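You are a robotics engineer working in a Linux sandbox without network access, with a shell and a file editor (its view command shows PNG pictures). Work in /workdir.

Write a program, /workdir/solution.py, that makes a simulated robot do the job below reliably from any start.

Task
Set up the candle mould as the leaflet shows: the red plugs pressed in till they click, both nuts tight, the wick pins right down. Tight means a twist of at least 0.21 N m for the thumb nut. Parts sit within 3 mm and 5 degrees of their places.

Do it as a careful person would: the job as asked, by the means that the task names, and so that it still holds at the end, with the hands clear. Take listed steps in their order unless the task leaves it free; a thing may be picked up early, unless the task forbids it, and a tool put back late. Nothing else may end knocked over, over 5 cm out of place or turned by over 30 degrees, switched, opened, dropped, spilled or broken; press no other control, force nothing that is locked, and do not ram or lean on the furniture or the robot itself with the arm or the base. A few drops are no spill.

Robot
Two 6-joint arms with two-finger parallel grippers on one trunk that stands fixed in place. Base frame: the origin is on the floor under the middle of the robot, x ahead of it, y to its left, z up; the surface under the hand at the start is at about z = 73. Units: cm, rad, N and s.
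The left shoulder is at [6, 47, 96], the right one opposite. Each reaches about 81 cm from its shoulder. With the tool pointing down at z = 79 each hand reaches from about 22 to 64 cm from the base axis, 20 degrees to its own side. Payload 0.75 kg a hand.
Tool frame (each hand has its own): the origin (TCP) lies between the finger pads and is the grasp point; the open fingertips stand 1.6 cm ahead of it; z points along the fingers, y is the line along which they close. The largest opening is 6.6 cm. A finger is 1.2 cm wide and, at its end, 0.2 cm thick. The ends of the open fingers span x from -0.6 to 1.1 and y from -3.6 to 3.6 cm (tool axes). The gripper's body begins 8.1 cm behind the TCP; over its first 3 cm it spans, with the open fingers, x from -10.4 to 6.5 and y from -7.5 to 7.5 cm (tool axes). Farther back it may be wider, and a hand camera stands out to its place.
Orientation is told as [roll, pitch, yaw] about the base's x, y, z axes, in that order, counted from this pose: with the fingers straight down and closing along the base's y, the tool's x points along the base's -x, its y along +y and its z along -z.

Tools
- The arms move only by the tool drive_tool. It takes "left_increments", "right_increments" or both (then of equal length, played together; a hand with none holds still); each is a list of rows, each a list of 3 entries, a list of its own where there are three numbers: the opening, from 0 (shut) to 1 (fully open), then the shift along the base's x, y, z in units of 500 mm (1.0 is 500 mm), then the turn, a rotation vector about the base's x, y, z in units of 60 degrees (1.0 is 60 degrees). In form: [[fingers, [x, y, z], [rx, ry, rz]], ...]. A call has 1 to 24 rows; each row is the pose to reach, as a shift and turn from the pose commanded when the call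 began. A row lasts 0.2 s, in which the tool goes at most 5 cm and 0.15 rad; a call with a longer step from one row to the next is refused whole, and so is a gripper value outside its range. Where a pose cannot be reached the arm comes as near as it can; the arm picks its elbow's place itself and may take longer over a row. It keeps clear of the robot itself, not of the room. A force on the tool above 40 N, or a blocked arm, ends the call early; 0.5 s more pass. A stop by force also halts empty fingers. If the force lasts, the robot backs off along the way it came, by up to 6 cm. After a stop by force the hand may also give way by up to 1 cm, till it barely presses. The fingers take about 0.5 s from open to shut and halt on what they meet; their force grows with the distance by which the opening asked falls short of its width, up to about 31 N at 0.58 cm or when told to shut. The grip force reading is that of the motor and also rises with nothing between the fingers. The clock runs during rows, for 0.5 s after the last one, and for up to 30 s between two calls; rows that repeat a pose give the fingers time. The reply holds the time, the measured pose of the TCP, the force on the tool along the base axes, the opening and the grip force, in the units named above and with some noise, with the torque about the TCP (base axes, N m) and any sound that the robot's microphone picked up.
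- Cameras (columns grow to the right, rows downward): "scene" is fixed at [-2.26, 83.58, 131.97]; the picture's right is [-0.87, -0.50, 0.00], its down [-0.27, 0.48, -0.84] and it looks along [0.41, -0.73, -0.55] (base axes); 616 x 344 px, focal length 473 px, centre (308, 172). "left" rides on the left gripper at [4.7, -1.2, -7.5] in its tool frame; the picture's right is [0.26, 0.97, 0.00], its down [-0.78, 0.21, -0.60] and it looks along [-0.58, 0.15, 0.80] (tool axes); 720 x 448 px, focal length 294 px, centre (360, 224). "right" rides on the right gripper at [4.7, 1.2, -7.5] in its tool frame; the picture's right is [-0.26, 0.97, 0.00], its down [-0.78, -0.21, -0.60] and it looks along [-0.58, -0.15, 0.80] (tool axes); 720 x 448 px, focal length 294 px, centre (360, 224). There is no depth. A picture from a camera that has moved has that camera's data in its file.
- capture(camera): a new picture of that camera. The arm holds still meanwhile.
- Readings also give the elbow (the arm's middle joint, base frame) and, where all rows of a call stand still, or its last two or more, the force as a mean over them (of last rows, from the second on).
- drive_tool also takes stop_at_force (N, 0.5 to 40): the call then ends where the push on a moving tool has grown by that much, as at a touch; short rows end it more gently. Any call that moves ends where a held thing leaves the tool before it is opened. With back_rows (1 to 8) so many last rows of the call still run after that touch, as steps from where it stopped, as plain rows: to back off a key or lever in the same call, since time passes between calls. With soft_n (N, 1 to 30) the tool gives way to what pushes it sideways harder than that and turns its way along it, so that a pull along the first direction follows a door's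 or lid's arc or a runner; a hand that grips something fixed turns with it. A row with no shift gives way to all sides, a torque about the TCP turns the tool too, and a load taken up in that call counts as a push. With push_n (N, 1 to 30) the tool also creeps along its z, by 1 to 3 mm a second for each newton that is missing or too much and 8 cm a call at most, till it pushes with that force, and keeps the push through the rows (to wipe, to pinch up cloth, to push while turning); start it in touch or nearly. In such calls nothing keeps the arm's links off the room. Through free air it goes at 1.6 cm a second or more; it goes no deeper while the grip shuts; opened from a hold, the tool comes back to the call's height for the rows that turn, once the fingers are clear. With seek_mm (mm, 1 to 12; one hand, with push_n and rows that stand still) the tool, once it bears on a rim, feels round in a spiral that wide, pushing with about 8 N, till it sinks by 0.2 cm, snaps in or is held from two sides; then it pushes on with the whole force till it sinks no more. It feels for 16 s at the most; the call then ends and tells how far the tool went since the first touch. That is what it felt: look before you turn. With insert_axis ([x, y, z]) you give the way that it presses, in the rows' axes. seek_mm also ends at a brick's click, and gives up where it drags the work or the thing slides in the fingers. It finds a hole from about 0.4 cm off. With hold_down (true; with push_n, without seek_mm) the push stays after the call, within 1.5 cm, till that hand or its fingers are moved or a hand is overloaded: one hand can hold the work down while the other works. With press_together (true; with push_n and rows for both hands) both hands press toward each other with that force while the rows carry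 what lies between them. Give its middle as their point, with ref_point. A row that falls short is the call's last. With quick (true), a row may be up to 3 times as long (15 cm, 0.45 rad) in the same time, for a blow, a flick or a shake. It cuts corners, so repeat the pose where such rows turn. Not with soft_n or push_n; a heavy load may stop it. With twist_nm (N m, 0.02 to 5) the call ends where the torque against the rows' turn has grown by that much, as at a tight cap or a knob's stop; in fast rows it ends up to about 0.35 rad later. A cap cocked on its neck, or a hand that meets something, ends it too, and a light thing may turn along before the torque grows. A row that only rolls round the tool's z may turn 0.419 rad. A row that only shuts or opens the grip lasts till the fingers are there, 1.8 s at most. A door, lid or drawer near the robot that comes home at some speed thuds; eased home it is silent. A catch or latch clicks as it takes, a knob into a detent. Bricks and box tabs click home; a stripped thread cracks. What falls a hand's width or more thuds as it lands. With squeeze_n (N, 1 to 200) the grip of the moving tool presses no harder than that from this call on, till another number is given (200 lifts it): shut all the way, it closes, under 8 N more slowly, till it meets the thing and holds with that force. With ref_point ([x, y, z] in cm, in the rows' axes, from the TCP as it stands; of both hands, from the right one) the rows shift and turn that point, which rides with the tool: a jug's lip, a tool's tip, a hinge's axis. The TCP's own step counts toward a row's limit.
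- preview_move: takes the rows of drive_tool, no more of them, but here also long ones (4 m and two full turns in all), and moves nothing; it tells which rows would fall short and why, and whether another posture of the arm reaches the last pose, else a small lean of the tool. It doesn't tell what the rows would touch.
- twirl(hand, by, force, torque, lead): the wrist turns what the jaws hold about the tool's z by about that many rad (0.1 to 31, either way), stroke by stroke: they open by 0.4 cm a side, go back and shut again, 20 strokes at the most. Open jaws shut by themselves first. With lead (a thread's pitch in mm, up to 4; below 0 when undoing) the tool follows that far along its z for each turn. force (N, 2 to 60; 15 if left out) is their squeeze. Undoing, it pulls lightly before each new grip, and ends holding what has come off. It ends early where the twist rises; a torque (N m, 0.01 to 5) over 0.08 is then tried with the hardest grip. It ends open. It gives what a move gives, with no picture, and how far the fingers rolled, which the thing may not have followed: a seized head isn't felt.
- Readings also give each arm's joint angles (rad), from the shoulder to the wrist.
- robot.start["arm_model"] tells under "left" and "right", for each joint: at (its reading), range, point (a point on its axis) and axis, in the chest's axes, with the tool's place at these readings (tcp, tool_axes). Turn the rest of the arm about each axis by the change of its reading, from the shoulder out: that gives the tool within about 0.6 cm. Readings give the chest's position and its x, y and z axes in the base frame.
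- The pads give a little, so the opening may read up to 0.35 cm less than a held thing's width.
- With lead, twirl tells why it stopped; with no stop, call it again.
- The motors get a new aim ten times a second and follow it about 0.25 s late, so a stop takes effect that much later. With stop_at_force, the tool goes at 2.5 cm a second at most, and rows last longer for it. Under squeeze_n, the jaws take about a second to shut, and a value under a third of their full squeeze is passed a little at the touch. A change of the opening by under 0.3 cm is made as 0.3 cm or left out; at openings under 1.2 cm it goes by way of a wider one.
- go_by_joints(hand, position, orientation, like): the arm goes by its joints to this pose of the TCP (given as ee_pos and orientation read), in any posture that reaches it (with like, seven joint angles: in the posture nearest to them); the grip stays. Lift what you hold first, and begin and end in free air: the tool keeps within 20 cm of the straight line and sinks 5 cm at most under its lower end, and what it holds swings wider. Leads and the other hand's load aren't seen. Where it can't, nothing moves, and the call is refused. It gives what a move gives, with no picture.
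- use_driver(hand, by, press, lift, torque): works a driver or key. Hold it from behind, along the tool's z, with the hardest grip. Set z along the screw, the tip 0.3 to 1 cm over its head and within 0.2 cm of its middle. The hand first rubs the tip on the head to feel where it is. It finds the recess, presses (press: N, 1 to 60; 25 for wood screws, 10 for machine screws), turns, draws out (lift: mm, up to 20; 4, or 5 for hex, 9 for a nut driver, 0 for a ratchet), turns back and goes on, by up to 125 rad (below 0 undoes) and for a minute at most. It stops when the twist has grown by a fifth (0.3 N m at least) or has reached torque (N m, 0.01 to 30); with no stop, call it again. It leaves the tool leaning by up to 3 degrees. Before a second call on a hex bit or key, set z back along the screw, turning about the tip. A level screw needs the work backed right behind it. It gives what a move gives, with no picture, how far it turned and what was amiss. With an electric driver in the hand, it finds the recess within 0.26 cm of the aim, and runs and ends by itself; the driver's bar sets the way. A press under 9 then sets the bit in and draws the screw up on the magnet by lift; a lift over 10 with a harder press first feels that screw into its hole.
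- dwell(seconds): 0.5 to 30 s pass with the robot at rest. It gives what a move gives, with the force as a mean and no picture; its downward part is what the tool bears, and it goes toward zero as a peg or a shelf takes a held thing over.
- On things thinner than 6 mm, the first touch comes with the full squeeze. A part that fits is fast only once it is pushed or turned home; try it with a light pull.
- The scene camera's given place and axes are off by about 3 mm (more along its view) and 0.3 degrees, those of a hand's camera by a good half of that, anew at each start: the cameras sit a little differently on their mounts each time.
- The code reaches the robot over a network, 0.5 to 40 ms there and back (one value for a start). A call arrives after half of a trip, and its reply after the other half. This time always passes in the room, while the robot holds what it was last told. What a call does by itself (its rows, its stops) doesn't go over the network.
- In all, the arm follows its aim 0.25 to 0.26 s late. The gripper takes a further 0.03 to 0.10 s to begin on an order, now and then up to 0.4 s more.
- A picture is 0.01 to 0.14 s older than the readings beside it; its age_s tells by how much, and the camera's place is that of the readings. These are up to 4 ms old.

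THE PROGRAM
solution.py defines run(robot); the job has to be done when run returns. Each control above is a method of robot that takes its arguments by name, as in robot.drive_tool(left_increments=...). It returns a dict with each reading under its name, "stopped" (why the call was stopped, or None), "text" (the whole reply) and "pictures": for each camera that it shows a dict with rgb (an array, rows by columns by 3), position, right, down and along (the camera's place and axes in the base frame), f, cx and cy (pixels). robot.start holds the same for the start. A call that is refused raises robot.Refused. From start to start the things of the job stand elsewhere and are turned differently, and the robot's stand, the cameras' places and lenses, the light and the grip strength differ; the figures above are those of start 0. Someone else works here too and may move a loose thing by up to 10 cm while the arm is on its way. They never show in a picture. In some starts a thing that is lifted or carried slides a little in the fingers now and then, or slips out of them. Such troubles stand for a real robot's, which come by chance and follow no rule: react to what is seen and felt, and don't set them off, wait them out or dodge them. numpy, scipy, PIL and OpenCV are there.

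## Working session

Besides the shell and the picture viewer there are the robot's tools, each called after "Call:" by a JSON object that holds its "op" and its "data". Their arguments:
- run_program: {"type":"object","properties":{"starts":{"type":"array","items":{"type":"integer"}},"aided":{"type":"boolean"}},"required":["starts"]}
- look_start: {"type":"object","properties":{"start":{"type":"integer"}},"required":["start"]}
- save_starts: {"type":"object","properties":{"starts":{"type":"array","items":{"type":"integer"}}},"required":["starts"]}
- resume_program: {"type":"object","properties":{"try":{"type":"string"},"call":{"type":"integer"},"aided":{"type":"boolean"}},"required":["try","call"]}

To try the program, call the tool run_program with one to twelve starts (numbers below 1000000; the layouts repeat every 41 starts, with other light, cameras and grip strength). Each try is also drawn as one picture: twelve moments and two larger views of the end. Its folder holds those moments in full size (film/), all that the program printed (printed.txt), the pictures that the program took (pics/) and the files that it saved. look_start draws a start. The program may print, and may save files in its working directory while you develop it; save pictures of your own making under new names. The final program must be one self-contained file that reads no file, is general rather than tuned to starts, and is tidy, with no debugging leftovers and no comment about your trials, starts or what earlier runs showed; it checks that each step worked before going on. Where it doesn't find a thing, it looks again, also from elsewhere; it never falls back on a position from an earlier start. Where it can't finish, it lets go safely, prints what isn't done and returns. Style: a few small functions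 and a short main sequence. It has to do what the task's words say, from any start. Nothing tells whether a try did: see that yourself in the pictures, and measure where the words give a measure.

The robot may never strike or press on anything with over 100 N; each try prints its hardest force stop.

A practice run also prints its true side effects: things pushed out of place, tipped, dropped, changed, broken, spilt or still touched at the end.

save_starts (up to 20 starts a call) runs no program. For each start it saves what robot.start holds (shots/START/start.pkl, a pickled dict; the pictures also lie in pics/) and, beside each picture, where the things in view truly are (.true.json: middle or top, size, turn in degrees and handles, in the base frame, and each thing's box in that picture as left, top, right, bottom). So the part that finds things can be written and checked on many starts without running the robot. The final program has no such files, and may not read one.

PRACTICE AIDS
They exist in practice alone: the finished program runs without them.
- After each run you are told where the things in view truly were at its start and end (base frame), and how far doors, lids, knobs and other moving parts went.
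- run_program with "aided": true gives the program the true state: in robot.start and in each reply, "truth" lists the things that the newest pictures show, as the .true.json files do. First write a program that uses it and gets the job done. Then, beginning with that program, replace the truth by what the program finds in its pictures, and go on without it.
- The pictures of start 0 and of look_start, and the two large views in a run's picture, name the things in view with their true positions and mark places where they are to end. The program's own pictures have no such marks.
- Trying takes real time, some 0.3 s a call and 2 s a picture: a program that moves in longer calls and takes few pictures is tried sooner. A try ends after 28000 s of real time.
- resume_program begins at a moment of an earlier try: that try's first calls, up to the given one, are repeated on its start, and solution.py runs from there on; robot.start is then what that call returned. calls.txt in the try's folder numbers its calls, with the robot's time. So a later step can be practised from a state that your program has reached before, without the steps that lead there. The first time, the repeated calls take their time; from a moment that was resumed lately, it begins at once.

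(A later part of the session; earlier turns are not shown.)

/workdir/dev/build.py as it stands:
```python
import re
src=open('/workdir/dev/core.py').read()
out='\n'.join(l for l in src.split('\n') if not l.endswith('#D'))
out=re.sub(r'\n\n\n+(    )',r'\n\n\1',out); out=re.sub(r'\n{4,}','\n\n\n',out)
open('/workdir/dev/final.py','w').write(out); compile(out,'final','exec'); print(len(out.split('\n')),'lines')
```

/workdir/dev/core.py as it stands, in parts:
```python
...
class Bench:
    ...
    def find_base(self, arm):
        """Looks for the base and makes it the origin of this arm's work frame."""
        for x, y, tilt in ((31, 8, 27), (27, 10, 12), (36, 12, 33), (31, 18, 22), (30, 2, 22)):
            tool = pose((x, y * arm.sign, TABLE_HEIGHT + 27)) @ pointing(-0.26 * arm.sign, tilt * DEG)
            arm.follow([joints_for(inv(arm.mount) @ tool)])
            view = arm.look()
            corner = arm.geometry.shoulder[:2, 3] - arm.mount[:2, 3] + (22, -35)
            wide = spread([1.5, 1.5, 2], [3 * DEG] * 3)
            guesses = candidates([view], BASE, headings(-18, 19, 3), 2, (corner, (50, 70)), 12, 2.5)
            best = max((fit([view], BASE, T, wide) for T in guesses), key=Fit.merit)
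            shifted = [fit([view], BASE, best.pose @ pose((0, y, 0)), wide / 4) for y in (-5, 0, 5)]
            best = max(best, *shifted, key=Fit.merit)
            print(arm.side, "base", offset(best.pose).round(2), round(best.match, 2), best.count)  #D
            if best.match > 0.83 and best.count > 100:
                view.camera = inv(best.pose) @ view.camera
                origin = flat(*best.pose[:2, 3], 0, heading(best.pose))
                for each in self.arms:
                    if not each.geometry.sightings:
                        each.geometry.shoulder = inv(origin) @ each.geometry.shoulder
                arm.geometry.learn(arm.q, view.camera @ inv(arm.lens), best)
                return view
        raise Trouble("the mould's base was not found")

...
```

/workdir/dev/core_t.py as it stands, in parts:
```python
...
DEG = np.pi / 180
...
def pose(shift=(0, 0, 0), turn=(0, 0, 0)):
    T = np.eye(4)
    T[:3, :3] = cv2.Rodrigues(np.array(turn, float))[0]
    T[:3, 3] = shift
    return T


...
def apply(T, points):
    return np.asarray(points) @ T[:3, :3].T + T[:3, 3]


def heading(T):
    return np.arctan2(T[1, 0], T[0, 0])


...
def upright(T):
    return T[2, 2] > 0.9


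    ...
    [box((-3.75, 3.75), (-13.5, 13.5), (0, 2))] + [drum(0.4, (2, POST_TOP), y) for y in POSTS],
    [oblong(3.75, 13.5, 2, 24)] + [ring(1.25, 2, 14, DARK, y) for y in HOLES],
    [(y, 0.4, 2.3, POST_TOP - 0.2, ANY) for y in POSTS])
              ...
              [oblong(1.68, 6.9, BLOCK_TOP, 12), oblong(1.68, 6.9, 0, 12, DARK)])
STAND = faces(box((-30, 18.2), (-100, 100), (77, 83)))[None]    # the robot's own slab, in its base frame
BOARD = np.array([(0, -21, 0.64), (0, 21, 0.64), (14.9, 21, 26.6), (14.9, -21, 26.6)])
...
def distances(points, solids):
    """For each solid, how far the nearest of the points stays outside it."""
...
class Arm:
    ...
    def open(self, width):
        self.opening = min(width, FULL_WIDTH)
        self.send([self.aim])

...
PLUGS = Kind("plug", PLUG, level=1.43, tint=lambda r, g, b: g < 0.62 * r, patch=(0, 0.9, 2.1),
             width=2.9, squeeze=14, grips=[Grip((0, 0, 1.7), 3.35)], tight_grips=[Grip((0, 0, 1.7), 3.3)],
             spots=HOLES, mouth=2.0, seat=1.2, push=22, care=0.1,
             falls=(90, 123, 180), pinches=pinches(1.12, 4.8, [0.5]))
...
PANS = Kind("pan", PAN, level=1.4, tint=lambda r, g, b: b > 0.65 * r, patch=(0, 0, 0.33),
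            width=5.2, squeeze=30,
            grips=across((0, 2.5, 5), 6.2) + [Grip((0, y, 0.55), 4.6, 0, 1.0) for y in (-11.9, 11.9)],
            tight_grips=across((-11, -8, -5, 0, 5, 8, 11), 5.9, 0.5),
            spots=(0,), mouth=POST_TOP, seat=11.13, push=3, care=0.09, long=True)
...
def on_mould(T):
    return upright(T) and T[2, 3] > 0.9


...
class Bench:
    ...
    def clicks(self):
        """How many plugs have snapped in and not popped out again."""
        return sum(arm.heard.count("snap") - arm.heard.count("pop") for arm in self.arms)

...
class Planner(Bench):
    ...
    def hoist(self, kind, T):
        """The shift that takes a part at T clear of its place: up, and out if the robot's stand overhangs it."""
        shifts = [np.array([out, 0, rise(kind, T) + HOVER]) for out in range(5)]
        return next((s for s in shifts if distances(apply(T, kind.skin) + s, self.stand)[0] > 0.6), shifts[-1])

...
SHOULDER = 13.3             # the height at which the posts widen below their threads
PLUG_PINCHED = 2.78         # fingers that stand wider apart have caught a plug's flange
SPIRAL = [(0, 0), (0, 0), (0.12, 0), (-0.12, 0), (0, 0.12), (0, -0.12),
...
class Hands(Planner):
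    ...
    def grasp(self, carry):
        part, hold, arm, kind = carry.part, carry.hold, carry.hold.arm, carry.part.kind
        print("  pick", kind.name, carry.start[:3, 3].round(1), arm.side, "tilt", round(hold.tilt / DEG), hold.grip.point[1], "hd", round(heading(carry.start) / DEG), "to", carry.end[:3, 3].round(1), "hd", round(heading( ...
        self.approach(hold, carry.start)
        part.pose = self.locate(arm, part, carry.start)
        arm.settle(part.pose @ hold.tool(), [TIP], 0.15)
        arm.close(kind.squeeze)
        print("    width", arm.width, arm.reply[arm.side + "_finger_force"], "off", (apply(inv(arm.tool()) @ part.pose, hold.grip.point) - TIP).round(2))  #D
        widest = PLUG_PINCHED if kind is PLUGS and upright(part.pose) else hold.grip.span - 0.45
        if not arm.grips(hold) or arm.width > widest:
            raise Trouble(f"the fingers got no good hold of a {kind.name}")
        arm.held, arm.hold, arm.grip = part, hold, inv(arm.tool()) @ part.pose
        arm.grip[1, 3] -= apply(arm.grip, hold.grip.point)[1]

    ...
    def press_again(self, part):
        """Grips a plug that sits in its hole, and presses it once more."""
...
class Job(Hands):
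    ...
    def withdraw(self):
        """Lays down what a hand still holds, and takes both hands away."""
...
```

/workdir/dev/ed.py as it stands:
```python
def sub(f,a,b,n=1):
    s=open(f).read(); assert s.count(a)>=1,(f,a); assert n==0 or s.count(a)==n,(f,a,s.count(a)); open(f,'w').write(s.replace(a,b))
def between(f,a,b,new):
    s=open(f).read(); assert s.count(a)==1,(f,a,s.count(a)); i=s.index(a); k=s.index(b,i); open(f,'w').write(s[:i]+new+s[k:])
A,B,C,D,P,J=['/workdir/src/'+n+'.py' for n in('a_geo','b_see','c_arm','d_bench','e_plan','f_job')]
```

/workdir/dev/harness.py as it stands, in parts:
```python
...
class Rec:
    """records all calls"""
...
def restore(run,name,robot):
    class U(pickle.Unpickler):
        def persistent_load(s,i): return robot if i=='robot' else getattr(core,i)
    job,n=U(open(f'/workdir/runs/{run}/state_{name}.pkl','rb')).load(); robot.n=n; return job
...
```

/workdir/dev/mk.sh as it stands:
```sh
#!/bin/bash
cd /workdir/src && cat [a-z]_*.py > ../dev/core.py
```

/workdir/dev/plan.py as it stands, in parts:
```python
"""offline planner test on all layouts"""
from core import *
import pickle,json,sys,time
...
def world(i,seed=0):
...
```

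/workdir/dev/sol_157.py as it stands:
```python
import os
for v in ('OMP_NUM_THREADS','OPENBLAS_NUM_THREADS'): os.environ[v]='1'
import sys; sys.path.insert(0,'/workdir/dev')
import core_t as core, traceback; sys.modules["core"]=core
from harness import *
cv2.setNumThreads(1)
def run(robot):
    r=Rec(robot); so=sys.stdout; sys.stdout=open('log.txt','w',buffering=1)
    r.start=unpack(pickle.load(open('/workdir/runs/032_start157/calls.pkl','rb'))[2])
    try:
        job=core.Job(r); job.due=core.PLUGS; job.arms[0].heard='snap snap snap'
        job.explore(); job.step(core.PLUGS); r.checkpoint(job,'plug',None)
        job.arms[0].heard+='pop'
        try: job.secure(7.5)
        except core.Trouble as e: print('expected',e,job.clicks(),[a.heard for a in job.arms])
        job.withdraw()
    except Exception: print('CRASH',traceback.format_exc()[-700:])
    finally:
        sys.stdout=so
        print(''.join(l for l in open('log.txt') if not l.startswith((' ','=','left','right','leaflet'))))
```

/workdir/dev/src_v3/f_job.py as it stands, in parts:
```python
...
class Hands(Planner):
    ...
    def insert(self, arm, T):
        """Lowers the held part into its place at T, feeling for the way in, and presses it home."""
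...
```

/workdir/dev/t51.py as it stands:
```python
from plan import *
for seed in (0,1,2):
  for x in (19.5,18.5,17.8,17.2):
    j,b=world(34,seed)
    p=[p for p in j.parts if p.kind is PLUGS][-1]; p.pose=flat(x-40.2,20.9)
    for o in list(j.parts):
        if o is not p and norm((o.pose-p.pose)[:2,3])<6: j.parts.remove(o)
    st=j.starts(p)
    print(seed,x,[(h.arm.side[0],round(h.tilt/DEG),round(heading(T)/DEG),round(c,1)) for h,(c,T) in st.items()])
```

View /workdir/v/a.png

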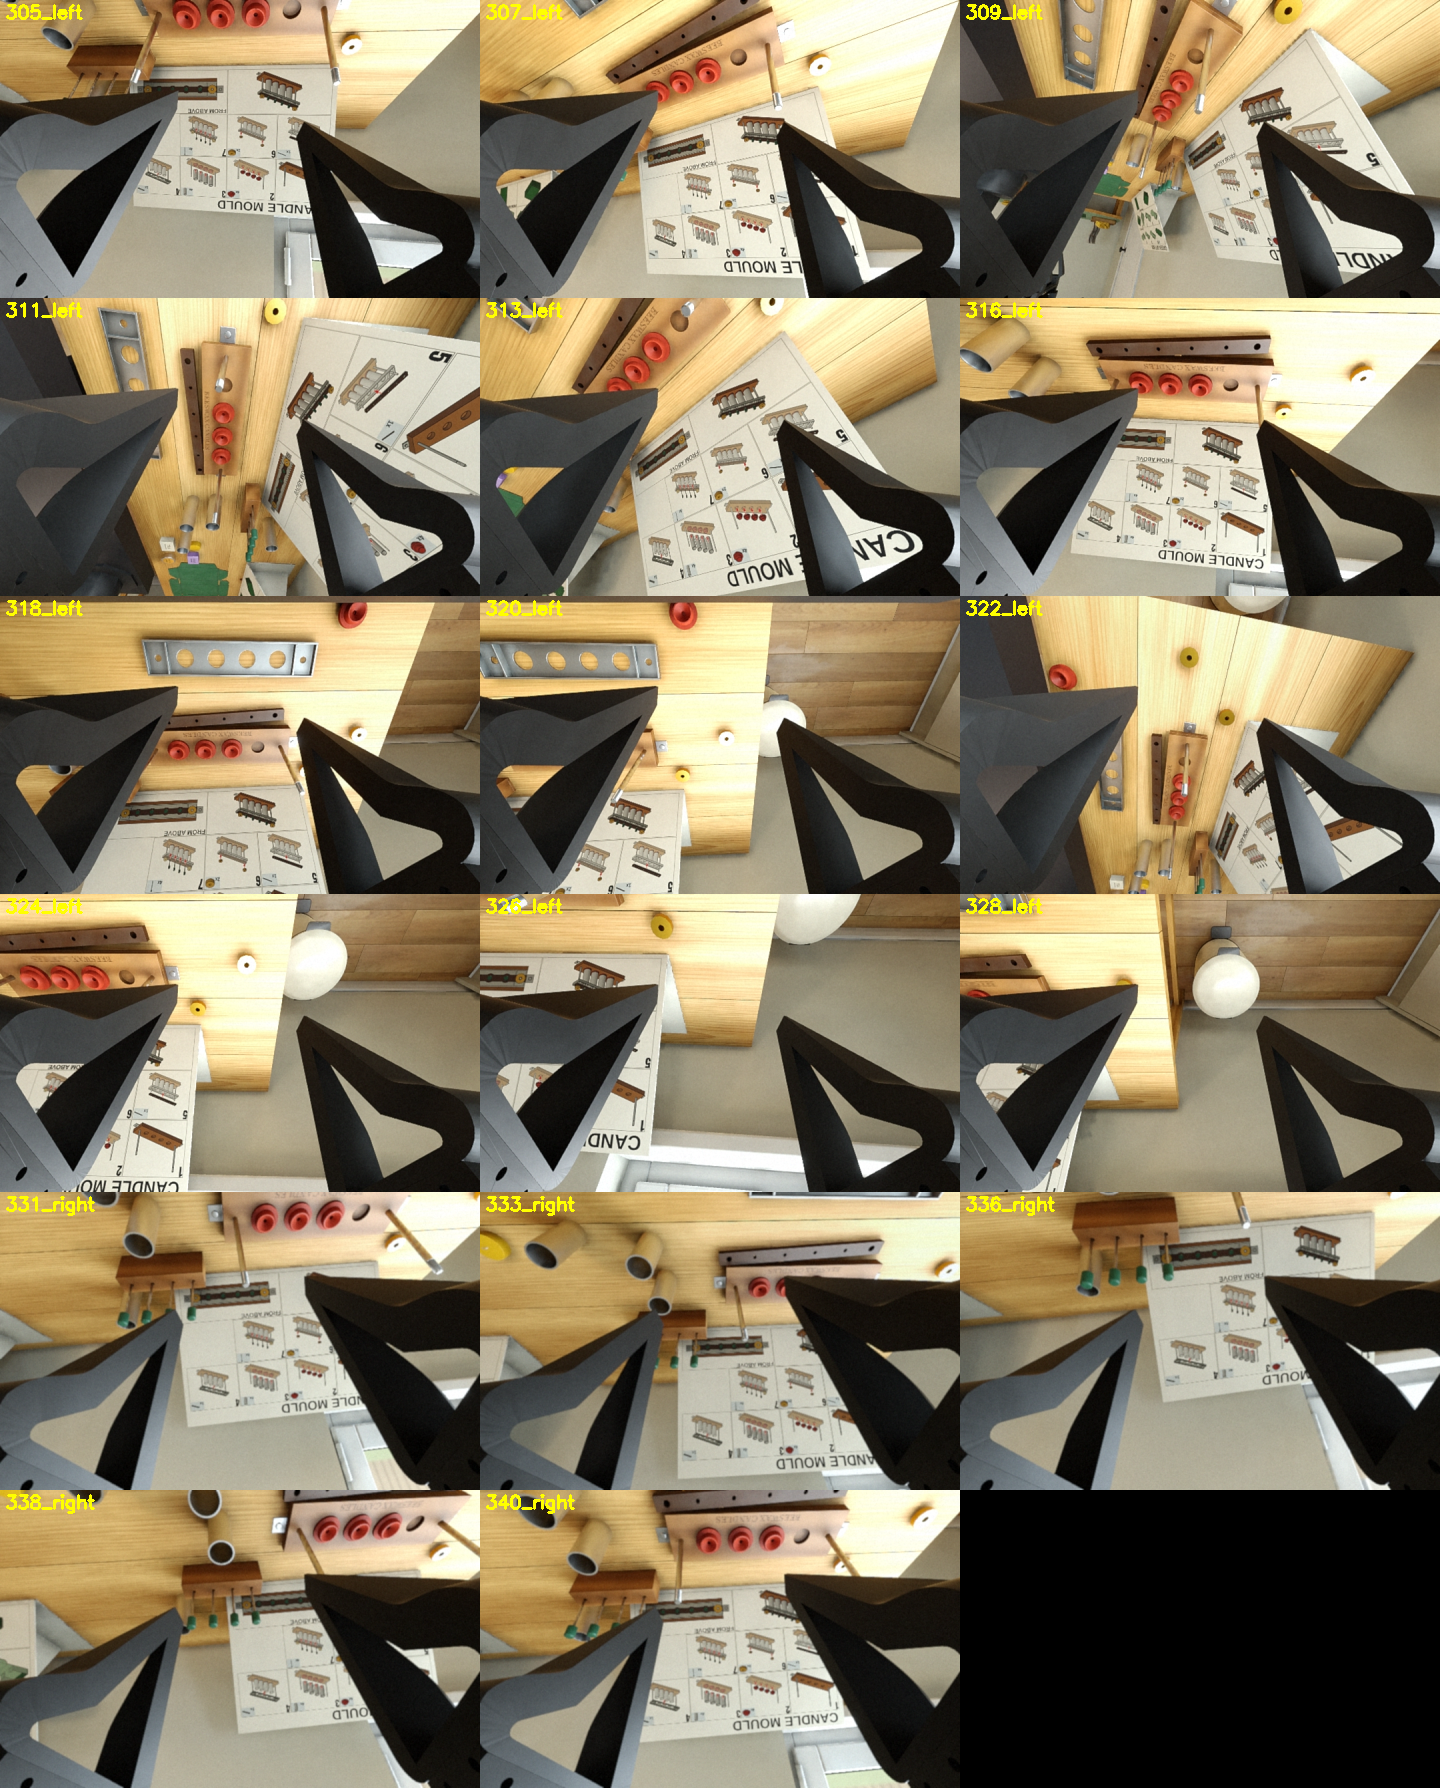

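```bash
cd /workdir/dev; sed 's/best.match > 0.83/best.match > 0.78/; s/ring(1.25, 2, 14, DARK, y) for y in HOLES\]/ring(1.25, 2, 14, DARK, y) for y in HOLES[3:]]/' core.py > core_t.py; diff core.py core_t.py; cp sol_157.py ../solution.py;  grep -v screw plan_new.txt | tail -n +18 | cut -c1-420
```

```text
172c172
<     [oblong(3.75, 13.5, 2, 24)] + [ring(1.25, 2, 14, DARK, y) for y in HOLES],
---
>     [oblong(3.75, 13.5, 2, 24)] + [ring(1.25, 2, 14, DARK, y) for y in HOLES[3:]],
1050c1050
<             if best.match > 0.83 and best.count > 100:
---
>             if best.match > 0.78 and best.count > 100:
16 (50, -15) 45s plR28(0.8) plR0(0.2) plR42(1.2) plR28(0.3) tuR10(0.5) tuR10(0.3) tuR10(0.3) tuR0(0.5) paR0(0.0) baL42s-8->-14,15(2.4) baR0(0.0) nuL20->-14,15(0.3) nuR0(0.0) nuL35(0.5) [r28:127] [r10:277] piR28(0.6) piR20(0.6) piR28(0.5) piR0(0.3)
17 (50, -5) 56s baR10->-11,-10(0.0) plR42(1.2) plR28(0.6) plL42(1.2) plL42(1.3) tuR28(0.7) tuR20(1.3) tuR10(0.4) tuR10(0.5) paR28(0.4) baR35s-2(0.5) nuR42(1.8) nuL10(0.4) [l20:142] [r10:277] piR42(1.1) piR35(0.7) piR28(0.6) piR20(0.5)
18 (55, 0) 55s tuR10->-19,-17(0.0) tuL20->-19,20(0.7) plR42(1.2) plL35(1.4) plL42(1.1) plL35(1.3) tuR50(1.1) tuR42(1.0) tuR50(1.6) tuR20(1.2) paR35s-5(1.6) baL42s-5(1.2) nuL10->-19,0(0.4) nuR20(0.3) nuL20(0.2) [l28:142] [r28:142] piR66(1.7) piR50(1.3) piR42(1.2) piR50(1.4)
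19 (45, 10) 66s plL20(0.8) plL0(0.1) plL0(0.0) plL35(1.2) baL10s-2->-10,3(0.5) tuL0(0.7) tuR42(1.0) tuR28(0.9) tuR20(0.9) paL0(0.0) baL42s-8(2.7) nuL28(0.9) nuL10(0.1) [l10:277] [r20:142] piR66(1.9) piR58(1.5) piR42(1.1) piR28(1.1)
20 (40, 5) 47s plL20(0.8) plL0(0.1) plL35(1.7) plL-30(1.8) tuR35(0.9) tuR35(0.9) tuR10(0.4) tuR0(0.4) paL0(0.2) baL20s-5(1.9) nuL35(0.8) nuL0(0.1) [l10:277] [r10:277] piR42(1.2) piR35(0.8) piR28(0.7) piR20(0.3)
21 (45, 0) 38s plL28(0.8) plL20(0.8) plL10(0.6) plL42(1.2) tuL35(0.8) tuR20(0.5) tuR10(0.3) tuR0(0.4) paR28(0.4) baR35s-5(1.1) nuL42(1.2) nuL10(0.2) [l10:277] [r10:277] piR42(1.2) piR35(0.8) piR20(0.7) piR20(0.4)
22 (45, -10) 28s baR10s-2->-11,0(1.9) plR28(0.9) plL42(1.1) plR35(1.1) plR20(0.6) tuR10(0.5) tuR10(0.1) tuR0(0.2) tuR20(0.6) paR0(0.0) baR0(1.2) nuL10->-11,10(0.5) nuR10(0.1) nuL20(0.3) [l20:142] [r10:277] piR28(0.6) piR20(0.6) piR10(0.5) piR0(0.2)
```

Call:
{"op": "resume_program", "data": {"try": "031_start157", "call": 256, "aided": true}}

```text
start 157: the program ran to its end; ended at 1054 s after 188 calls; force stops 0; side effects: none; picture: runs/038_start157/film.png
truly, at the start (base frame, cm): pouring pan middle [24.7, 7.9, 73.7], turned -91.0 degrees; wick bar middle [34.7, 3.7, 73.6], turned -87.0 degrees; mould tube middle [31.3, -31.7, 77.2], turned -7.0 degrees; wick pin middle [48.2, -14.5, 80.0], turned -90.0 degrees; mould tube middle [33.1, -20.4, 77.2], turned -77.0 degrees; wick pin middle [48.2, -17.9, 80.0], turned -90.0 degrees; mould tube middle [55.1, -28.3, 77.2], turned 58.0 degrees; wick pin middle [48.2, -21.3, 80.0], turned -90.0 degrees; mould tube middle [39.2, -19.2, 77.2], turned -126.0 degrees; wick pin middle [48.2, -24.7, 80.0], turned -90.0 degrees; rubber plug middle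 [24.0, 26.9, 74.2], turned -76.0 degrees; rubber plug middle [32.2, 32.4, 74.2], turned -92.0 degrees; rubber plug middle [40.4, 25.7, 74.2], turned -85.0 degrees; thumb nut middle [38.4, 32.3, 73.7], turned 126.0 degrees; thumb nut middle [46.6, 23.2, 73.7], turned -96.0 degrees; mould leaflet middle [60.8, 2.1, 86.3], turned -89.0 degrees
truly, at the end (base frame, cm): pouring pan middle [24.7, 7.9, 73.7], turned -91.0 degrees; wick bar middle [34.7, 3.7, 73.6], turned -87.0 degrees; mould tube middle [31.3, -31.7, 77.2], turned -7.0 degrees; wick pin middle [48.2, -14.5, 80.0], turned -90.0 degrees; mould tube middle [33.1, -20.4, 77.2], turned -77.0 degrees; wick pin middle [48.2, -17.9, 80.0], turned -90.0 degrees; mould tube middle [55.1, -28.3, 77.2], turned 58.0 degrees; wick pin middle [48.2, -21.3, 80.0], turned -90.0 degrees; mould tube middle [39.2, -19.2, 77.2], turned -126.0 degrees; wick pin middle [48.2, -24.7, 80.0], turned -90.0 degrees; rubber plug middle [40.2, 7.5, 75.4], turned -150.0 degrees; rubber plug middle [40.2, 12.5, 75.4], turned -12.0 degrees; rubber plug middle [40.2, 2.5, 75.4], turned -116.0 degrees; rubber plug middle [40.2, -2.5, 75.4], turned -98.0 degrees; thumb nut middle [38.4, 32.3, 73.7], turned 126.0 degrees; thumb nut middle [46.6, 23.2, 73.7], turned -96.0 degrees
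expected a plug does not stay in 3 ['snap snap snap snappop', '']
```

```bash
cd /workdir/dev; cp final.py ../solution.py; cat ../runs/038_start157/log.txt | cut -c1-220; grep -v screw plan_new.txt | tail -n +25 | cut -c1-420
```

```text
left base [51.81  3.13 -0.04  0.01  0.06  0.09] 0.65 99
left base [39.15  4.62 -0.45 -0.04  0.04  0.04] 0.94 93
left base [ 58.91 -18.96  -2.31  -0.01   0.09   0.08] 0.61 108
left base [39.56  4.39  0.24 -0.04  0.04  0.04] 0.92 126
left tips [-0.24  0.03  0.08] 0.96
right base [ 18.56 -18.24  -0.66  -0.01   0.    -0.03] 0.6 112
right base [ 1.07  1.26  0.64  0.01 -0.04 -0.03] 0.88 78
right base [ 20.58 -12.09  -3.32  -0.05  -0.    -0.07] 0.62 120
right base [ 0.79  1.13  0.69 -0.   -0.02 -0.03] 0.89 110
right tips [ 0.15 -0.02 -0.07] 0.95
leaflet [10.94 -3.05 -0.    0.    0.    0.02] 0.92 block [  8.   -24.47   0.05   0.    -0.    -0.  ] 0.83
  found plug [-21.74  20.87  -0.  ] [-0. -0.  1.] 0.8 274
  found tube [ -0.96 -24.16   0.01] [-0. -0.  1.] 0.76 868
  found tube [ -7.07 -25.41  -0.01] [-0. -0.  1.] 0.75 862
  found tube [ -8.81 -36.76  -0.03] [-0. -0.  1.] 0.7 462
  found tube [ 14.84 -33.26   0.  ] [-0. -0.  1.] 0.65 871
  found pan [-15.51   2.87  -0.03] [-0. -0.  1.] 0.85 1007
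  found bar [-5.44 -1.27  0.03] [-0. -0.  1.] 0.92 1812
  found nut [ 6.4  18.22  0.02] [-0. -0.  1.] 0.94 872
  found nut [-1.87 27.26  0.04] [-0. -0.  1.] 0.87 675
  found pin [  8.12 -22.78   0.49] [-0.   -0.02  1.  ] 0.76 404
  found pin [  8.07 -29.54   0.51] [ 0.   -0.02  1.  ] 0.74 406
  found pin [  8.01 -19.39   0.5 ] [ 0.01 -0.02  1.  ] 0.73 477
  found pin [  8.08 -26.17   0.48] [ 0.   -0.02  1.  ] 0.71 435
    check plug [ 0.1 -0.  -0.3] [ 0.3 -0.1  0. ] 0.76 0.79 161 error 0.04         true-est [0. 0. 0.] -100.0 0
  found on mould plug -7.5 True
    check plug [ 0.  -0.1 -0.5] [ 0.3 -0.3  0. ] 0.81 0.86 174 error 0.06         true-est [0. 0. 0.] -116.0 0
  found on mould plug -2.5 True
    check plug [-0.2 -0.1 -0.6] [ 0.  -0.2 -0. ] 0.85 0.84 174 error 0.07         true-est [0. 0. 0.] -150.0 0
  found on mould plug 2.5 True
    check plug [-1.9  0.2 -0.4] [-0.  -0.1  0. ] 0.35 0.32 156 error 0.05         true-est [  0. -50.   0.] -150.0 0
  pick plug [-21.7  20.9  -0. ] left tilt -35 0 hd -2 to [-5.7 21.2  0. ] hd 0 cost 2.5 t 771.5 call 73
    located [0.01 0.04 0.  ] 0.85 52
       settle [1.0]
    width 2.55 10.7 off [-0.02  0.09  0.24]
    in hand [-0.4  0.5 -1.9] [ 0.5  0.1 -0.1] [0.78, 0.8] 51 base [(0.0, 0)] [-0.  0.  0.] 
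         true-est [ 0.3 -0.3  1.9] -80.0 1
       settle [1.1]
    check plug [ 0.5  0.8 -0.6] [ 0.  -0.1 -0. ] 0.83 0.83 75 error 0.06         true-est [1.4 0.6 0. ] -80.0 0
  pick plug [-5.7 21.2  0. ] left tilt 42 0 hd -60 to [0.  7.5 1.2] hd 3 cost 1.2 t 825.1 call 87
    located [0.03 0.09 0.01] 0.86 67
       settle [0.5]
    width 2.52 11.0 off [ 0.31 -0.01  0.18]
    in hand [ 1.  -0.   0.4] [-0.6 -0.4 -0. ] [0.78, 0.77] 50 base [(0.83, 44)] [ 0.1 -0.   0.1] 
         true-est [ 0.6 -0.1 -0.9] -17.0 1
       settle [0.3]
      probe [ 0.03 -0.06  1.35] [ 0.  -0.3 -0.3] [-3.3, 4.6, 4.1] 2.75 3
      down [ 0.03 -0.07  1.35] [-0.1 -0.3 -0.3] [-2.2, 2.4, 3.3] 2.75 3
      22 [-0.05 -0.05  0.99] [-0.2  0.3  0.1] [-0.2, 0.9, 21.1] 2.79 4
    check plug [-0.4 -0.2  0.3] [ 0.  -0.1 -0. ] 0.82 0.82 49 error 0.03         true-est [0. 0. 0.] -12.0 0
== checkpoint plug call 107 t 881.8 {'cpu': (0, 145), 'go_by_joints': (2, 3), 'drive_tool': (66, 403), 'capture': (39, 46)}
  pick plug [0.  7.5 1.2] right tilt 35 0 hd 72 to [0.  7.5 1.2] hd 72 cost 0.6 t 729.8 call 107
    check plug [-0.1 -0.  -0.4] [ 0.1  0.2 -0. ] 0.84 0.88 49 error 0.05         true-est [0. 0. 0.] -12.0 0
    located [-0.01 -0.   -0.04] 0.84 49
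       settle [1.6, 0.7]
    width 2.82 11.8 off [ 0.17 -0.04  0.24]
  pick plug [0.  2.5 1.2] left tilt 0 0 hd -49 to [0.  2.5 1.2] hd -49 cost 0.0 t 889.3 call 118
    check plug [ 0.  -0.1  0.5] [ 0.   0.2 -0. ] 0.94 0.94 58 error 0.06         true-est [0. 0. 0.] -150.0 0
    located [ 0.   -0.01  0.05] 0.94 58
       settle [2.2, 0.8]
    width 2.79 12.2 off [0.05 0.02 0.07]
  pick plug [ 0.  -2.5  1.2] left tilt 10 0 hd -52 to [ 0.  -2.5  1.2] hd -52 cost 0.0 t 934.4 call 129
    check plug [-0.1 -0.2  0.5] [ 0.   0.3 -0. ] 0.84 0.85 58 error 0.06         true-est [0. 0. 0.] -116.0 0
    located [-0.01 -0.02  0.05] 0.84 58
       settle [1.7, 0.8]
    width 2.86 12.3 off [0.03 0.   0.04]
  pick plug [ 0.  -7.5  1.2] left tilt 20 0 hd -55 to [ 0.  -7.5  1.2] hd -55 cost 0.1 t 947.9 call 137
    check plug [-0.4 -0.1  0.4] [-0.   0.3 -0. ] 0.8 0.8 53 error 0.05         true-est [0. 0. 0.] -100.0 0
    located [-0.04 -0.01  0.04] 0.8 53
       settle [6.1, 2.2, 1.1]
    width 2.79 12.6 off [-0.02  0.01 -0.01]
  pick plug [0.  7.5 1.2] right tilt 35 0 hd 72 to [0.  7.5 1.2] hd 72 cost 0.6 t 918.1 call 146
    check plug [-0.1 -0.  -0.4] [ 0.   0.2 -0. ] 0.84 0.9 49 error 0.05         true-est [0. 0. 0.] -12.0 0
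    located [-0.01 -0.   -0.04] 0.84 49
       settle [1.1]
    width 2.82 12.2 off [ 0.22 -0.04  0.31]
  pick plug [0.  2.5 1.2] left tilt 0 0 hd -49 to [0.  2.5 1.2] hd -49 cost 0.0 t 971.5 call 156
    check plug [-0.1 -0.   0.4] [ 0.1  0.2 -0. ] 0.94 0.92 58 error 0.04         true-est [0. 0. 0.] -150.0 0
    located [-0.01 -0.    0.04] 0.94 58
       settle [3.2, 0.7]
    width 2.79 12.5 off [ 0.02  0.01 -0.07]
  pick plug [ 0.  -2.5  1.2] left tilt 10 0 hd -52 to [ 0.  -2.5  1.2] hd -52 cost 0.0 t 1013.1 call 167
    check plug [-0.  -0.2  0.3] [0.1 0.3 0. ] 0.88 0.9 58 error 0.05         true-est [0. 0. 0.] -116.0 0
    located [-0.   -0.02  0.03] 0.88 58
       settle [1.9, 0.9]
    width 2.86 11.9 off [0.12 0.02 0.01]
  pick plug [ 0.  -7.5  1.2] left tilt 20 0 hd -55 to [ 0.  -7.5  1.2] hd -55 cost 0.1 t 1026.4 call 175
    check plug [-0.2  0.   0.2] [-0.   0.2 -0. ] 0.8 0.8 53 error 0.03         true-est [0. 0. 0.] -100.0 0
    located [-0.02  0.    0.02] 0.8 53
       settle [6.2, 6.7, 6.7, 6.4, 1.9]
    width 2.79 11.7 off [-0.08  0.05  0.01]
expected a plug does not stay in 3 ['snap snap snap snappop', '']
23 (45, 0) 29s plL28(0.7) plL20(0.7) plL10(0.3) plL42(1.3) tuR35(0.8) tuR20(0.4) tuR10(0.5) tuR0(0.4) paL0s-11(2.0) baR35s-2(1.1) nuL42(1.1) nuL20(0.3) [l10:277] [r10:277] piR42(1.2) piR35(0.8) piR20(0.7) piR20(0.4)
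24 (50, 5) 24s plL28(0.8) plL28(0.8) plL10(0.6) plL42(1.2) tuL42(1.3) tuR42(0.9) tuR28(1.1) tuR20(0.8) paL20s-2(0.3) baL20(0.6) nuL42(0.9) nuL10(0.0) [l10:277] [r20:142] piR66(1.9) piR50(1.3) piR42(1.2) piR35(1.1)
25 (45, 0) 27s plL28(0.9) plL20(0.7) plL10(0.8) plR35(1.3) tuR28(0.7) tuR20(0.6) tuR20(0.2) tuR0(0.4) paR20(0.4) baL42s-11->-11,0(4.5) baR20s-2(0.3) nuL42(1.1) nuL10(0.3) [l10:277] [r10:277] piR42(1.2) piR35(0.8) piR20(0.7) piR20(0.4)
26 (40, 5) 32s nuL0->-13,9(0.2) plL20(0.7) plL0(0.1) plL0(0.6) plL-30(1.5) tuR35(0.9) tuR20(0.8) tuR10(0.4) tuR20(0.6) !NOROUTEbring paL0s-11(2.0) baR42s-8->-11,-8(3.9) baL0(0.4) nuR28(0.6) nuL0(0.1) [l10:277] [r10:277] piR42(1.2) piR35(0.8) piR28(0.7) piR20(0.3)
27 (45, 0) 22s plL28(0.8) plL20(0.8) plL10(0.6) plL42(1.3) tuR35(0.8) tuR20(0.6) tuR10(0.3) tuR0(1.0) paL28(0.4) baL20(0.6) nuL42(1.1) nuL10(0.2) [l10:277] [r10:277] piR42(1.2) piR35(0.9) piR20(0.7) piR20(0.4)
28 (50, 0) 30s tuR66->-15,7(3.1) plL42(1.1) plL28(0.8) plL20(1.1) plL35(1.4) tuL10(0.4) tuR28(0.7) tuR20(0.4) tuR10(0.4) paL28s-2(0.5) baR42s-8->-15,0(4.4) baR35(0.6) nuL10->-15,0(0.4) nuR10(0.3) nuL10(0.1) [l10:232] [r10:232] piR50(1.3) piR42(1.2) piR35(0.8) piR28(0.6)
29 (40, 5) 28s baL0->-11,-4(0.0) plL20(0.8) plL0(0.1) plL28(1.8) plL-30(2.0) tuL10(0.4) tuR20(0.8) tuR10(0.4) tuR0(0.4) !NOROUTEbring paL10s-11(2.0) baL0(0.0) nuL28(0.8) nuL0(0.0) [l10:277] [r10:277] piR42(1.2) piR35(0.8) piR28(0.7) piR20(0.3)
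30 (50, 5) 56s baR20->-10,-8(0.1) plL28(0.7) plL20(0.4) plL10(0.7) plL42(1.3) tuL10(1.3) tuR35(1.1) tuR28(1.2) tuR20(0.9) paL28(0.3) baR42s-2(1.3) nuL42(0.8) nuL20(0.1) [l10:277] [r20:142] piR66(2.0) piR50(1.4) piR42(1.3) piR35(1.2)
31 (55, -10) 23s plR42(1.2) plR28(0.6) plR42(2.0) plL10->-18,19(0.0) plR28(0.2) tuR28(0.4) tuR20(0.5) tuR20(0.3) tuR66->-18,19(2.7) tuR28(0.8) paR28(0.4) baL42s-2->-18,9(0.9) baR28(0.3) nuL20->-18,9(0.2) nuR10(0.0) nuL35(0.4) [l42:97] [r10:277] piR42(1.3) piR35(0.7) piR28(0.6) piR28(0.7)
32 (45, 0) 33s nuL28->-11,17(1.9) plL28(0.7) plL20(0.7) plL10(0.7) plL42(1.2) tuR35(0.8) tuR20(0.4) tuR10(0.4) tuR10(0.6) paL20s-2(0.4) baR42s-8->-13,-1(3.6) baL20s-2(0.3) nuL42(1.1) nuL10(0.1) [r10:277] [l10:277] piR42(1.2) piR35(0.8) piR28(0.7) piR20(0.4)
33 (50, -5) 37s tuR28->-11,-3(0.5) plR28(1.3) plL42(1.8) plL35(1.2) plL42(1.4) tuR28(0.7) tuR20(0.2) tuR10(0.3) tuR10(0.7) paR28(0.5) baR45s-12T->-19,0(6.2) baR20(0.3) nuL20->-15,4(0.4) nuR0(0.0) nuL20(0.3) [l20:142] [r10:277] piR42(1.1) piR35(0.7) piR28(0.6) piR20(0.5)
  shove -1 4.218501280813253 [[-6.30074013 13.97903188  0.3       ]
 [-6.02239128  8.66781942  0.3       ]] ('left', 0.5235987755982988, np.float64(-0.08944292111885044))
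34 (40, 5) 32s plL20(0.7) plL0(0.5) plL0(0.1) plL-30(1.4) tuR35(0.9) tuR28(0.8) tuR10(0.5) tuR0(0.4) paL10s-11(2.0) SHOVEl baR42s-11->-10,-10(4.1) baR35s-2(0.8) nuL28(0.8) nuL0(0.2) [l10:277] [r10:277] piR42(1.2) piR35(0.8) piR28(0.7) piR20(0.3)
35 (45, 5) 33s nuL0->-12,13(0.5) plL20(0.8) plL10(0.2) plL0(0.8) plL35(1.4) tuR42(1.0) tuL10(0.3) tuR20(0.6) tuR10(0.4) paL10(0.3) baL10(0.1) nuL35(0.8) nuL0(0.0) [l10:277] [r10:247] piR58(1.5) piR42(1.1) piR35(0.9) piR20(0.6)
36 (50, 5) 27s tuR20T->-12,-17(2.0) plL28(0.8) plL20(0.2) plL10(0.6) plL35(1.2) tuL35(0.9) tuR42(0.9) tuR28(1.1) tuR20(0.6) paL28(0.4) baL28(0.4) nuL42(1.0) nuL28(0.6) [l10:277] [r20:142] piR66(1.9) piR50(1.2) piR42(1.2) piR35(1.1)
37 (50, 5) 29s baL10->-11,-8(0.1) plL28(0.8) plL20(0.7) plL10(0.6) plL35(1.2) tuR50(1.4) tuR35(1.0) tuR28(1.2) tuR28(2.1) paL28(0.3) baL28(0.6) nuL42(0.9) nuL10(0.1) [l10:277] [r20:142] piR66(2.0) piR50(1.3) piR42(1.3) piR35(1.2)
38 (50, 5) 25s tuL58->-13,-24(1.8) plL28(0.7) plL20(0.7) plL10(0.4) plL35(1.2) tuR50(1.3) tuR35(0.9) tuR28(1.2) tuR20(0.8) paL35(0.3) baR42s-2(0.7) nuL42(0.9) nuL0(0.1) [r28:157] [l10:277] piR66(1.9) piR50(1.3) piR42(1.2) piR35(1.1)
  shove 1 4.902056115388719 [[ -5.26702182 -14.69766974   0.3       ]
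 [ -5.1622715   -8.69652776   0.3       ]] ('right', 0.5235987755982988, np.float64(-0.02059474327723132))
39 (45, -5) 51s plL42(1.0) plR28(0.7) plL42(1.0) plL35(1.5) tuR20(0.5) tuR10(0.3) tuR10(0.1) tuR0(0.4) paR10(0.0) SHOVEr baL20s-11->-14,1(4.2) baR10(0.0) nuL20->-10,5(0.6) nuR20(0.3) nuL10(0.0) [l10:247] [r10:277] piR35(0.8) piR20(0.7) piR20(0.6) piR10(0.3)
40 (50, 0) 26s plL42(1.1) plL28(0.7) plL35(1.1) plL42(1.2) tuR42(0.9) tuR28(0.7) tuR20(0.4) tuR42(2.4) paR28s-2(0.6) baR28s-8(2.1) nuL0->-15,-1(0.1) nuR10(0.1) nuL20(0.3) [r10:232] [l10:232] piR50(1.3) piR42(1.2) piR35(0.8) piR28(0.6)
```

```bash
cd /workdir/dev; python - <<'EOF'
from ed import *
sub(J,'''        widest = PLUG_PINCHED if kind is PLUGS and upright(part.pose) else hold.grip.span - 0.45
''','''        widest = hold.grip.span - 0.45
        if kind is PLUGS and upright(part.pose):
            widest = PLUG_PINCHED + 0.3 * on_mould(part.pose)
''')
sub(J,"PLUG_PINCHED = 2.78         # fingers that stand wider apart have caught a plug's flange","PLUG_PINCHED = 2.78         # fingers that stand wider apart have caught a loose plug's flange")
EOF
bash mk.sh; sed 's/^from core import/from core_031b import/' plan.py > plan_old.py; (python plan_old.py "[26,29]" 1 | grep -v screw | cut -c1-300) ; cat > t52.py <<'EOF'
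from plan import *
j,b=world(26,1)
p=[p for p in j.parts if p.kind is PANS][0]
print(p.pose[:3,3],heading(p.pose)/DEG,j.hoist(PANS,p.pose),distances(apply(p.pose,PANS.skin),j.stand))
EOF
python t52.py
```

```text
26 (40, 5) 23s nuL0->-13,9(0.2) plL20(0.7) plL0(0.1) plL0(0.6) plL-30(1.5) tuR35(0.9) tuR20(0.8) tuR10(0.4) tuR20(0.6) paL0s-11(2.0) baR42s-8->-11,-8(3.9) baL0(0.4) nuR28(0.6) nuL0(0.1) [l10:277] [r10:277] piR42(1.2) piR35(0.8) piR28(0.7) piR20(0.3)
29 (40, 5) 21s baL0->-11,-4(0.0) plL20(0.8) plL0(0.1) plL28(1.8) plL-30(2.0) tuL10(0.4) tuR20(0.8) tuR10(0.4) tuR0(0.4) paL10s-11(2.0) baL0(0.0) nuL28(0.8) nuL0(0.0) [l10:277] [r10:277] piR42(1.2) piR35(0.8) piR28(0.7) piR20(0.3)
[-17.4  -7.2   0. ] 171.99999999999997 [0.  0.  1.9] [2.5999999]
```

```bash
cd /workdir/dev; python - <<'EOF'
from ed import *
sub(A,'(77, 83)))[None]','(76, 83)))[None]')
sub(P,'self.stand)[0] > 0.6), shifts[-1])','self.stand)[0] > -0.2), shifts[-1])')
EOF
bash mk.sh; python t52.py; python t51.py | head -4; (python plan.py "[26,29,10]" 1 | grep -v screw | cut -c1-300) & (python plan.py "[3,23,6,20]" 1 | grep -v screw | cut -c1-300); wait
```

```text
[-17.4  -7.2   0. ] 171.99999999999997 [0.  0.  1.9] [1.60000002]
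0 19.5 [('l', -30, -9, np.float64(1.2)), ('l', 20, -177, np.float64(1.6)), ('l', 28, -177, np.float64(1.3)), ('l', 35, -177, np.float64(1.3)), ('l', 42, -177, np.float64(1.4))]
0 18.5 [('l', -30, 1, np.float64(1.6)), ('l', 42, -179, np.float64(1.9))]
0 17.8 []
0 17.2 []
26 (40, 5) 32s nuL0->-13,9(0.2) plL20(0.7) plL0(0.1) plL0(0.6) plL-30(1.5) tuR35(0.9) tuR20(0.8) tuR10(0.4) tuR20(0.6) paL0s-11(2.0) baR42s-8->-11,-8(3.9) baL0(0.4) nuR28(0.6) nuL0(0.1) [l10:277] [r10:277] piR42(1.2) piR35(0.8) piR28(0.7) piR20(0.3)
29 (40, 5) 35s baL0->-11,-4(0.0) plL20(0.8) plL0(0.1) plL28(1.8) plL-30(2.0) tuL10(0.4) tuR20(0.8) tuR10(0.4) tuR0(0.4) paL10s-11(2.0) baL0(0.0) nuL28(0.8) nuL0(0.0) [l10:277] [r10:277] piR42(1.2) piR35(0.8) piR28(0.7) piR20(0.3)
10 (40, -5) 40s plL35(0.9) plL28(0.8) plL10(0.3) plL28(2.1) tuR10(0.4) tuR0(0.7) tuR0(0.1) tuR0(0.5) paL0s-11(2.0) baR42s-11->-10,-16(4.5) baR0s-2(0.3) nuL42(1.4) nuL0(0.1) [l10:277] [r10:277] piR28(0.7) piR20(0.6) piR10(0.5) piR0(0.1)
3 (40, -5) 45s nuL0T->-13,19(1.8) plL35(0.9) plL20(0.6) plL35(1.7) plL28(2.0) tuR10(1.2) tuR10(0.4) tuR0(0.1) tuR0(0.2) paL0s-11(2.0) baR42s-8->-11,1(3.8) baR0(0.4) nuL42(1.4) nuL0(0.1) [l10:277] [r10:277] piR28(0.7) piR20(0.6) piR10(0.5) piR0(0.1)
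23 (45, 0) 24s plL28(0.7) plL20(0.7) plL10(0.3) plL42(1.3) tuR35(0.8) tuR20(0.4) tuR10(0.5) tuR0(0.4) paL0s-11(2.0) baR35s-2(1.1) nuL42(1.1) nuL20(0.3) [l10:277] [r10:277] piR42(1.2) piR35(0.8) piR20(0.7) piR20(0.4)
6 (45, -10) 32s plR35(1.0) plR35(1.0) plR0(0.5) plL42(1.3) tuR10(0.4) tuR10(0.3) tuR0(0.2) tuR0(0.4) paR10s11(2.0) baR0(0.0) nuL20->-10,9(0.3) nuR10(0.2) nuL10(0.4) [l20:142] [r10:277] piR28(0.6) piR20(0.6) piR10(0.5) piR0(0.2)
20 (40, 5) 31s plL20(0.8) plL0(0.1) plL35(1.7) plL-30(1.8) tuR35(0.9) tuR35(0.9) tuR10(0.4) tuR0(0.4) paL0(0.2) baL20s-5(1.9) nuL35(0.8) nuL0(0.1) [l10:277] [r10:277] piR42(1.2) piR35(0.8) piR28(0.7) piR20(0.3)
```

```bash
cd /workdir/dev; python build.py; python lint.py; sed 's/best.match > 0.83/best.match > 0.78/; s/ring(1.25, 2, 14, DARK, y) for y in HOLES\]/ring(1.25, 2, 14, DARK, y) for y in HOLES[3:]]/' core.py > core_t.py; wc -l ../runs/038_start157/calls.txt; grep -n "88[0-9]\." ../runs/038_start157/calls.txt; cat > sol_157b.py <<'EOF'
import os
for v in ('OMP_NUM_THREADS','OPENBLAS_NUM_THREADS'): os.environ[v]='1'
import sys; sys.path.insert(0,'/workdir/dev')
import core_t as core, traceback; sys.modules["core"]=core
from harness import *
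cv2.setNumThreads(1)
def run(robot):
    r=Rec(robot); so=sys.stdout; sys.stdout=open('log.txt','w',buffering=1)
    try:
        job=restore('038_start157','plug',r)
        for p in job.parts:
            if p.kind is core.PLUGS: job.press_again(p); print('again',job.clicks(),[a.heard for a in job.arms],[a.width for a in job.arms])
        job.withdraw()
    except Exception: print('CRASH',traceback.format_exc()[-700:])
    finally:
        sys.stdout=so
        print(''.join(l for l in open('log.txt') if not l.startswith((' ','=','left','right','leaflet'))))
EOF
cp sol_157b.py ../solution.py
```

```text
1928 lines
once: ['__post_init__']
low_route long 34
toward long 29
long lines []
['    def open(self, width):', '            print(f"Trying again, since {trouble}.")', '        print("The candle mould is set up.")', '        print(f"Not done: {trouble}. Still to be put in place: {\', \'.join(left) or \'nothing\'}.")']
444 ../runs/038_start157/calls.txt
362:362 881.8 s drive_tool
363:363 881.8 s capture
364:364 888.5 s drive_tool
365:365 889.3 s drive_tool
```

Call:
{"op": "resume_program", "data": {"try": "038_start157", "call": 363, "aided": true}}

```text
start 157: the program ran to its end; ended at 980 s after 49 calls; force stops 0; side effects: none; picture: runs/039_start157/film.png
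truly, at the start (base frame, cm): pouring pan middle [24.7, 7.9, 73.7], turned -91.0 degrees; wick bar middle [34.7, 3.7, 73.6], turned -87.0 degrees; mould tube middle [31.3, -31.7, 77.2], turned -7.0 degrees; wick pin middle [48.2, -14.5, 80.0], turned -90.0 degrees; mould tube middle [33.1, -20.4, 77.2], turned -77.0 degrees; wick pin middle [48.2, -17.9, 80.0], turned -90.0 degrees; mould tube middle [55.1, -28.3, 77.2], turned 58.0 degrees; wick pin middle [48.2, -21.3, 80.0], turned -90.0 degrees; mould tube middle [39.2, -19.2, 77.2], turned -126.0 degrees; wick pin middle [48.2, -24.7, 80.0], turned -90.0 degrees; rubber plug middle [24.0, 26.9, 74.2], turned -76.0 degrees; rubber plug middle [32.2, 32.4, 74.2], turned -92.0 degrees; rubber plug middle [40.4, 25.7, 74.2], turned -85.0 degrees; thumb nut middle [38.4, 32.3, 73.7], turned 126.0 degrees; thumb nut middle [46.6, 23.2, 73.7], turned -96.0 degrees; mould leaflet middle [60.8, 2.1, 86.3], turned -89.0 degrees
truly, at the end (base frame, cm): pouring pan middle [24.7, 7.9, 73.7], turned -91.0 degrees; wick bar middle [34.7, 3.7, 73.6], turned -87.0 degrees; mould tube middle [31.3, -31.7, 77.2], turned -7.0 degrees; wick pin middle [48.2, -14.5, 80.0], turned -90.0 degrees; mould tube middle [33.1, -20.4, 77.2], turned -77.0 degrees; wick pin middle [48.2, -17.9, 80.0], turned -90.0 degrees; mould tube middle [55.1, -28.3, 77.2], turned 58.0 degrees; wick pin middle [48.2, -21.3, 80.0], turned -90.0 degrees; mould tube middle [39.2, -19.2, 77.2], turned -126.0 degrees; wick pin middle [48.2, -24.7, 80.0], turned -90.0 degrees; rubber plug middle [40.2, 7.5, 75.4], turned -151.0 degrees; rubber plug middle [40.2, 12.5, 75.4], turned -12.0 degrees; rubber plug middle [40.2, 2.5, 75.4], turned -116.0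 degrees; rubber plug middle [40.2, -2.5, 75.4], turned -100.0 degrees; thumb nut middle [38.4, 32.3, 73.7], turned 126.0 degrees; thumb nut middle [46.6, 23.2, 73.7], turned -96.0 degrees
again 4 ['snap snap snap snap', ''] [4.28, 4.73]
again 4 ['snap snap snap snap', ''] [4.76, 4.73]
again 4 ['snap snap snap snap', ''] [4.73, 4.73]
again 4 ['snap snap snap snap', ''] [4.79, 4.73]
```

```bash
cd /workdir/dev; cp final.py ../solution.py; cat ../runs/039_start157/log.txt | cut -c1-200; cat build.py; cat mk.sh
```

```text
  pick plug [0.  7.5 1.2] right tilt 35 0 hd 72 to [0.  7.5 1.2] hd 72 cost 0.6 t 729.8 call 107
    check plug [ 0.2  0.2 -0.5] [ 0.1  0.2 -0. ] 0.86 0.9 49 error 0.06         true-est [0. 0. 0.] -12.0 0
    located [ 0.02  0.02 -0.05] 0.86 49
       settle [1.7, 0.7]
    width 2.82 12.7 off [ 0.18 -0.06  0.24]
      down [-0.05  0.03  1.15] [ 0.1 -0.3 -0.2] [2.9, 5.2, -2.5] 2.82 4
      22 [-0.09 -0.04  1.03] [-0.  -0.2 -0. ] [5.8, 9.2, 14.6] 2.82 4
      27 [-0.11 -0.05  1.01] [ 0.  -0.1  0.1] [3.5, 6.1, 19.1] 2.82 4
again 4 ['snap snap snap snap', ''] [4.28, 4.73]
  pick plug [ 0.  -7.5  1.2] left tilt 20 0 hd -55 to [ 0.  -7.5  1.2] hd -55 cost 0.1 t 888.5 call 121
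    check plug [-0.1 -0.1 -0.3] [-0.   0.1 -0. ] 0.8 0.82 53 error 0.03         true-est [0. 0. 0.] -100.0 0
    located [-0.01 -0.01 -0.03] 0.8 53
       settle [0.9]
    width 2.75 13.3 off [-0.12  0.04  0.09]
      down [-0.03 -0.02  1.18] [ 0.  -0.2 -0. ] [3.4, -5.0, -4.0] 2.75 4
      22 [-0.02 -0.02  1.14] [ 0.1 -0.2 -0.1] [3.4, -4.5, 14.5] 2.75 4
      27 [-0.01 -0.02  1.1 ] [ 0.2 -0.2 -0.1] [3.7, -4.8, 22.4] 2.75 4
again 4 ['snap snap snap snap', ''] [4.76, 4.73]
  pick plug [ 0.  -2.5  1.2] left tilt 10 0 hd -52 to [ 0.  -2.5  1.2] hd -52 cost 0.0 t 942.0 call 134
    check plug [-0.2 -0.   0.4] [ 0.1  0.3 -0. ] 0.89 0.9 58 error 0.05         true-est [0. 0. 0.] -116.0 0
    located [-0.02 -0.    0.04] 0.89 58
       settle [0.5]
    width 2.86 12.5 off [-0.04  0.02  0.06]
      down [-0.01 -0.01  1.25] [ 0.  -0.3 -0.1] [3.2, -5.1, -1.6] 2.86 4
      22 [-0.06  0.06  1.08] [ 0.2 -0.2 -0.3] [1.2, -2.5, 15.4] 2.86 4
      27 [-0.07  0.07  1.07] [ 0.2  0.1 -0.4] [1.6, -3.2, 19.1] 2.86 4
again 4 ['snap snap snap snap', ''] [4.73, 4.73]
  pick plug [0.  2.5 1.2] left tilt 0 0 hd -49 to [0.  2.5 1.2] hd -49 cost 0.0 t 957.6 call 144
    check plug [-0.1 -0.1  0.3] [ 0.   0.1 -0. ] 0.93 0.93 58 error 0.03         true-est [0. 0. 0.] -150.0 0
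    located [-0.01 -0.01  0.03] 0.93 58
       settle [0.4]
    width 2.79 13.0 off [-0.04  0.05 -0.01]
      down [-0.02 -0.02  1.23] [-0.  -0.1 -0. ] [2.0, -3.6, -0.4] 2.79 4
      22 [-0.02  0.02  1.08] [ 0.1 -0.1 -0. ] [1.1, -1.7, 16.1] 2.79 4
      27 [-0.01  0.01  1.07] [ 0.1 -0.3 -0.1] [1.9, -3.4, 22.5] 2.79 4
again 4 ['snap snap snap snap', ''] [4.79, 4.73]
import re
src=open('/workdir/dev/core.py').read()
out='\n'.join(l for l in src.split('\n') if not l.endswith('#D'))
out=re.sub(r'\n\n\n+(    )',r'\n\n\1',out); out=re.sub(r'\n{4,}','\n\n\n',out)
open('/workdir/dev/final.py','w').write(out); compile(out,'final','exec'); print(len(out.split('\n')),'lines')
#!/bin/bash
cd /workdir/src && cat [a-z]_*.py > ../dev/core.py
```

```bash
cd /workdir/dev; cp core.py core_040.py; cp sol_full.py ../solution.py; df -h /workdir | tail -1
```

```text
/dev/vda        252G   12G   70G  15% /
```

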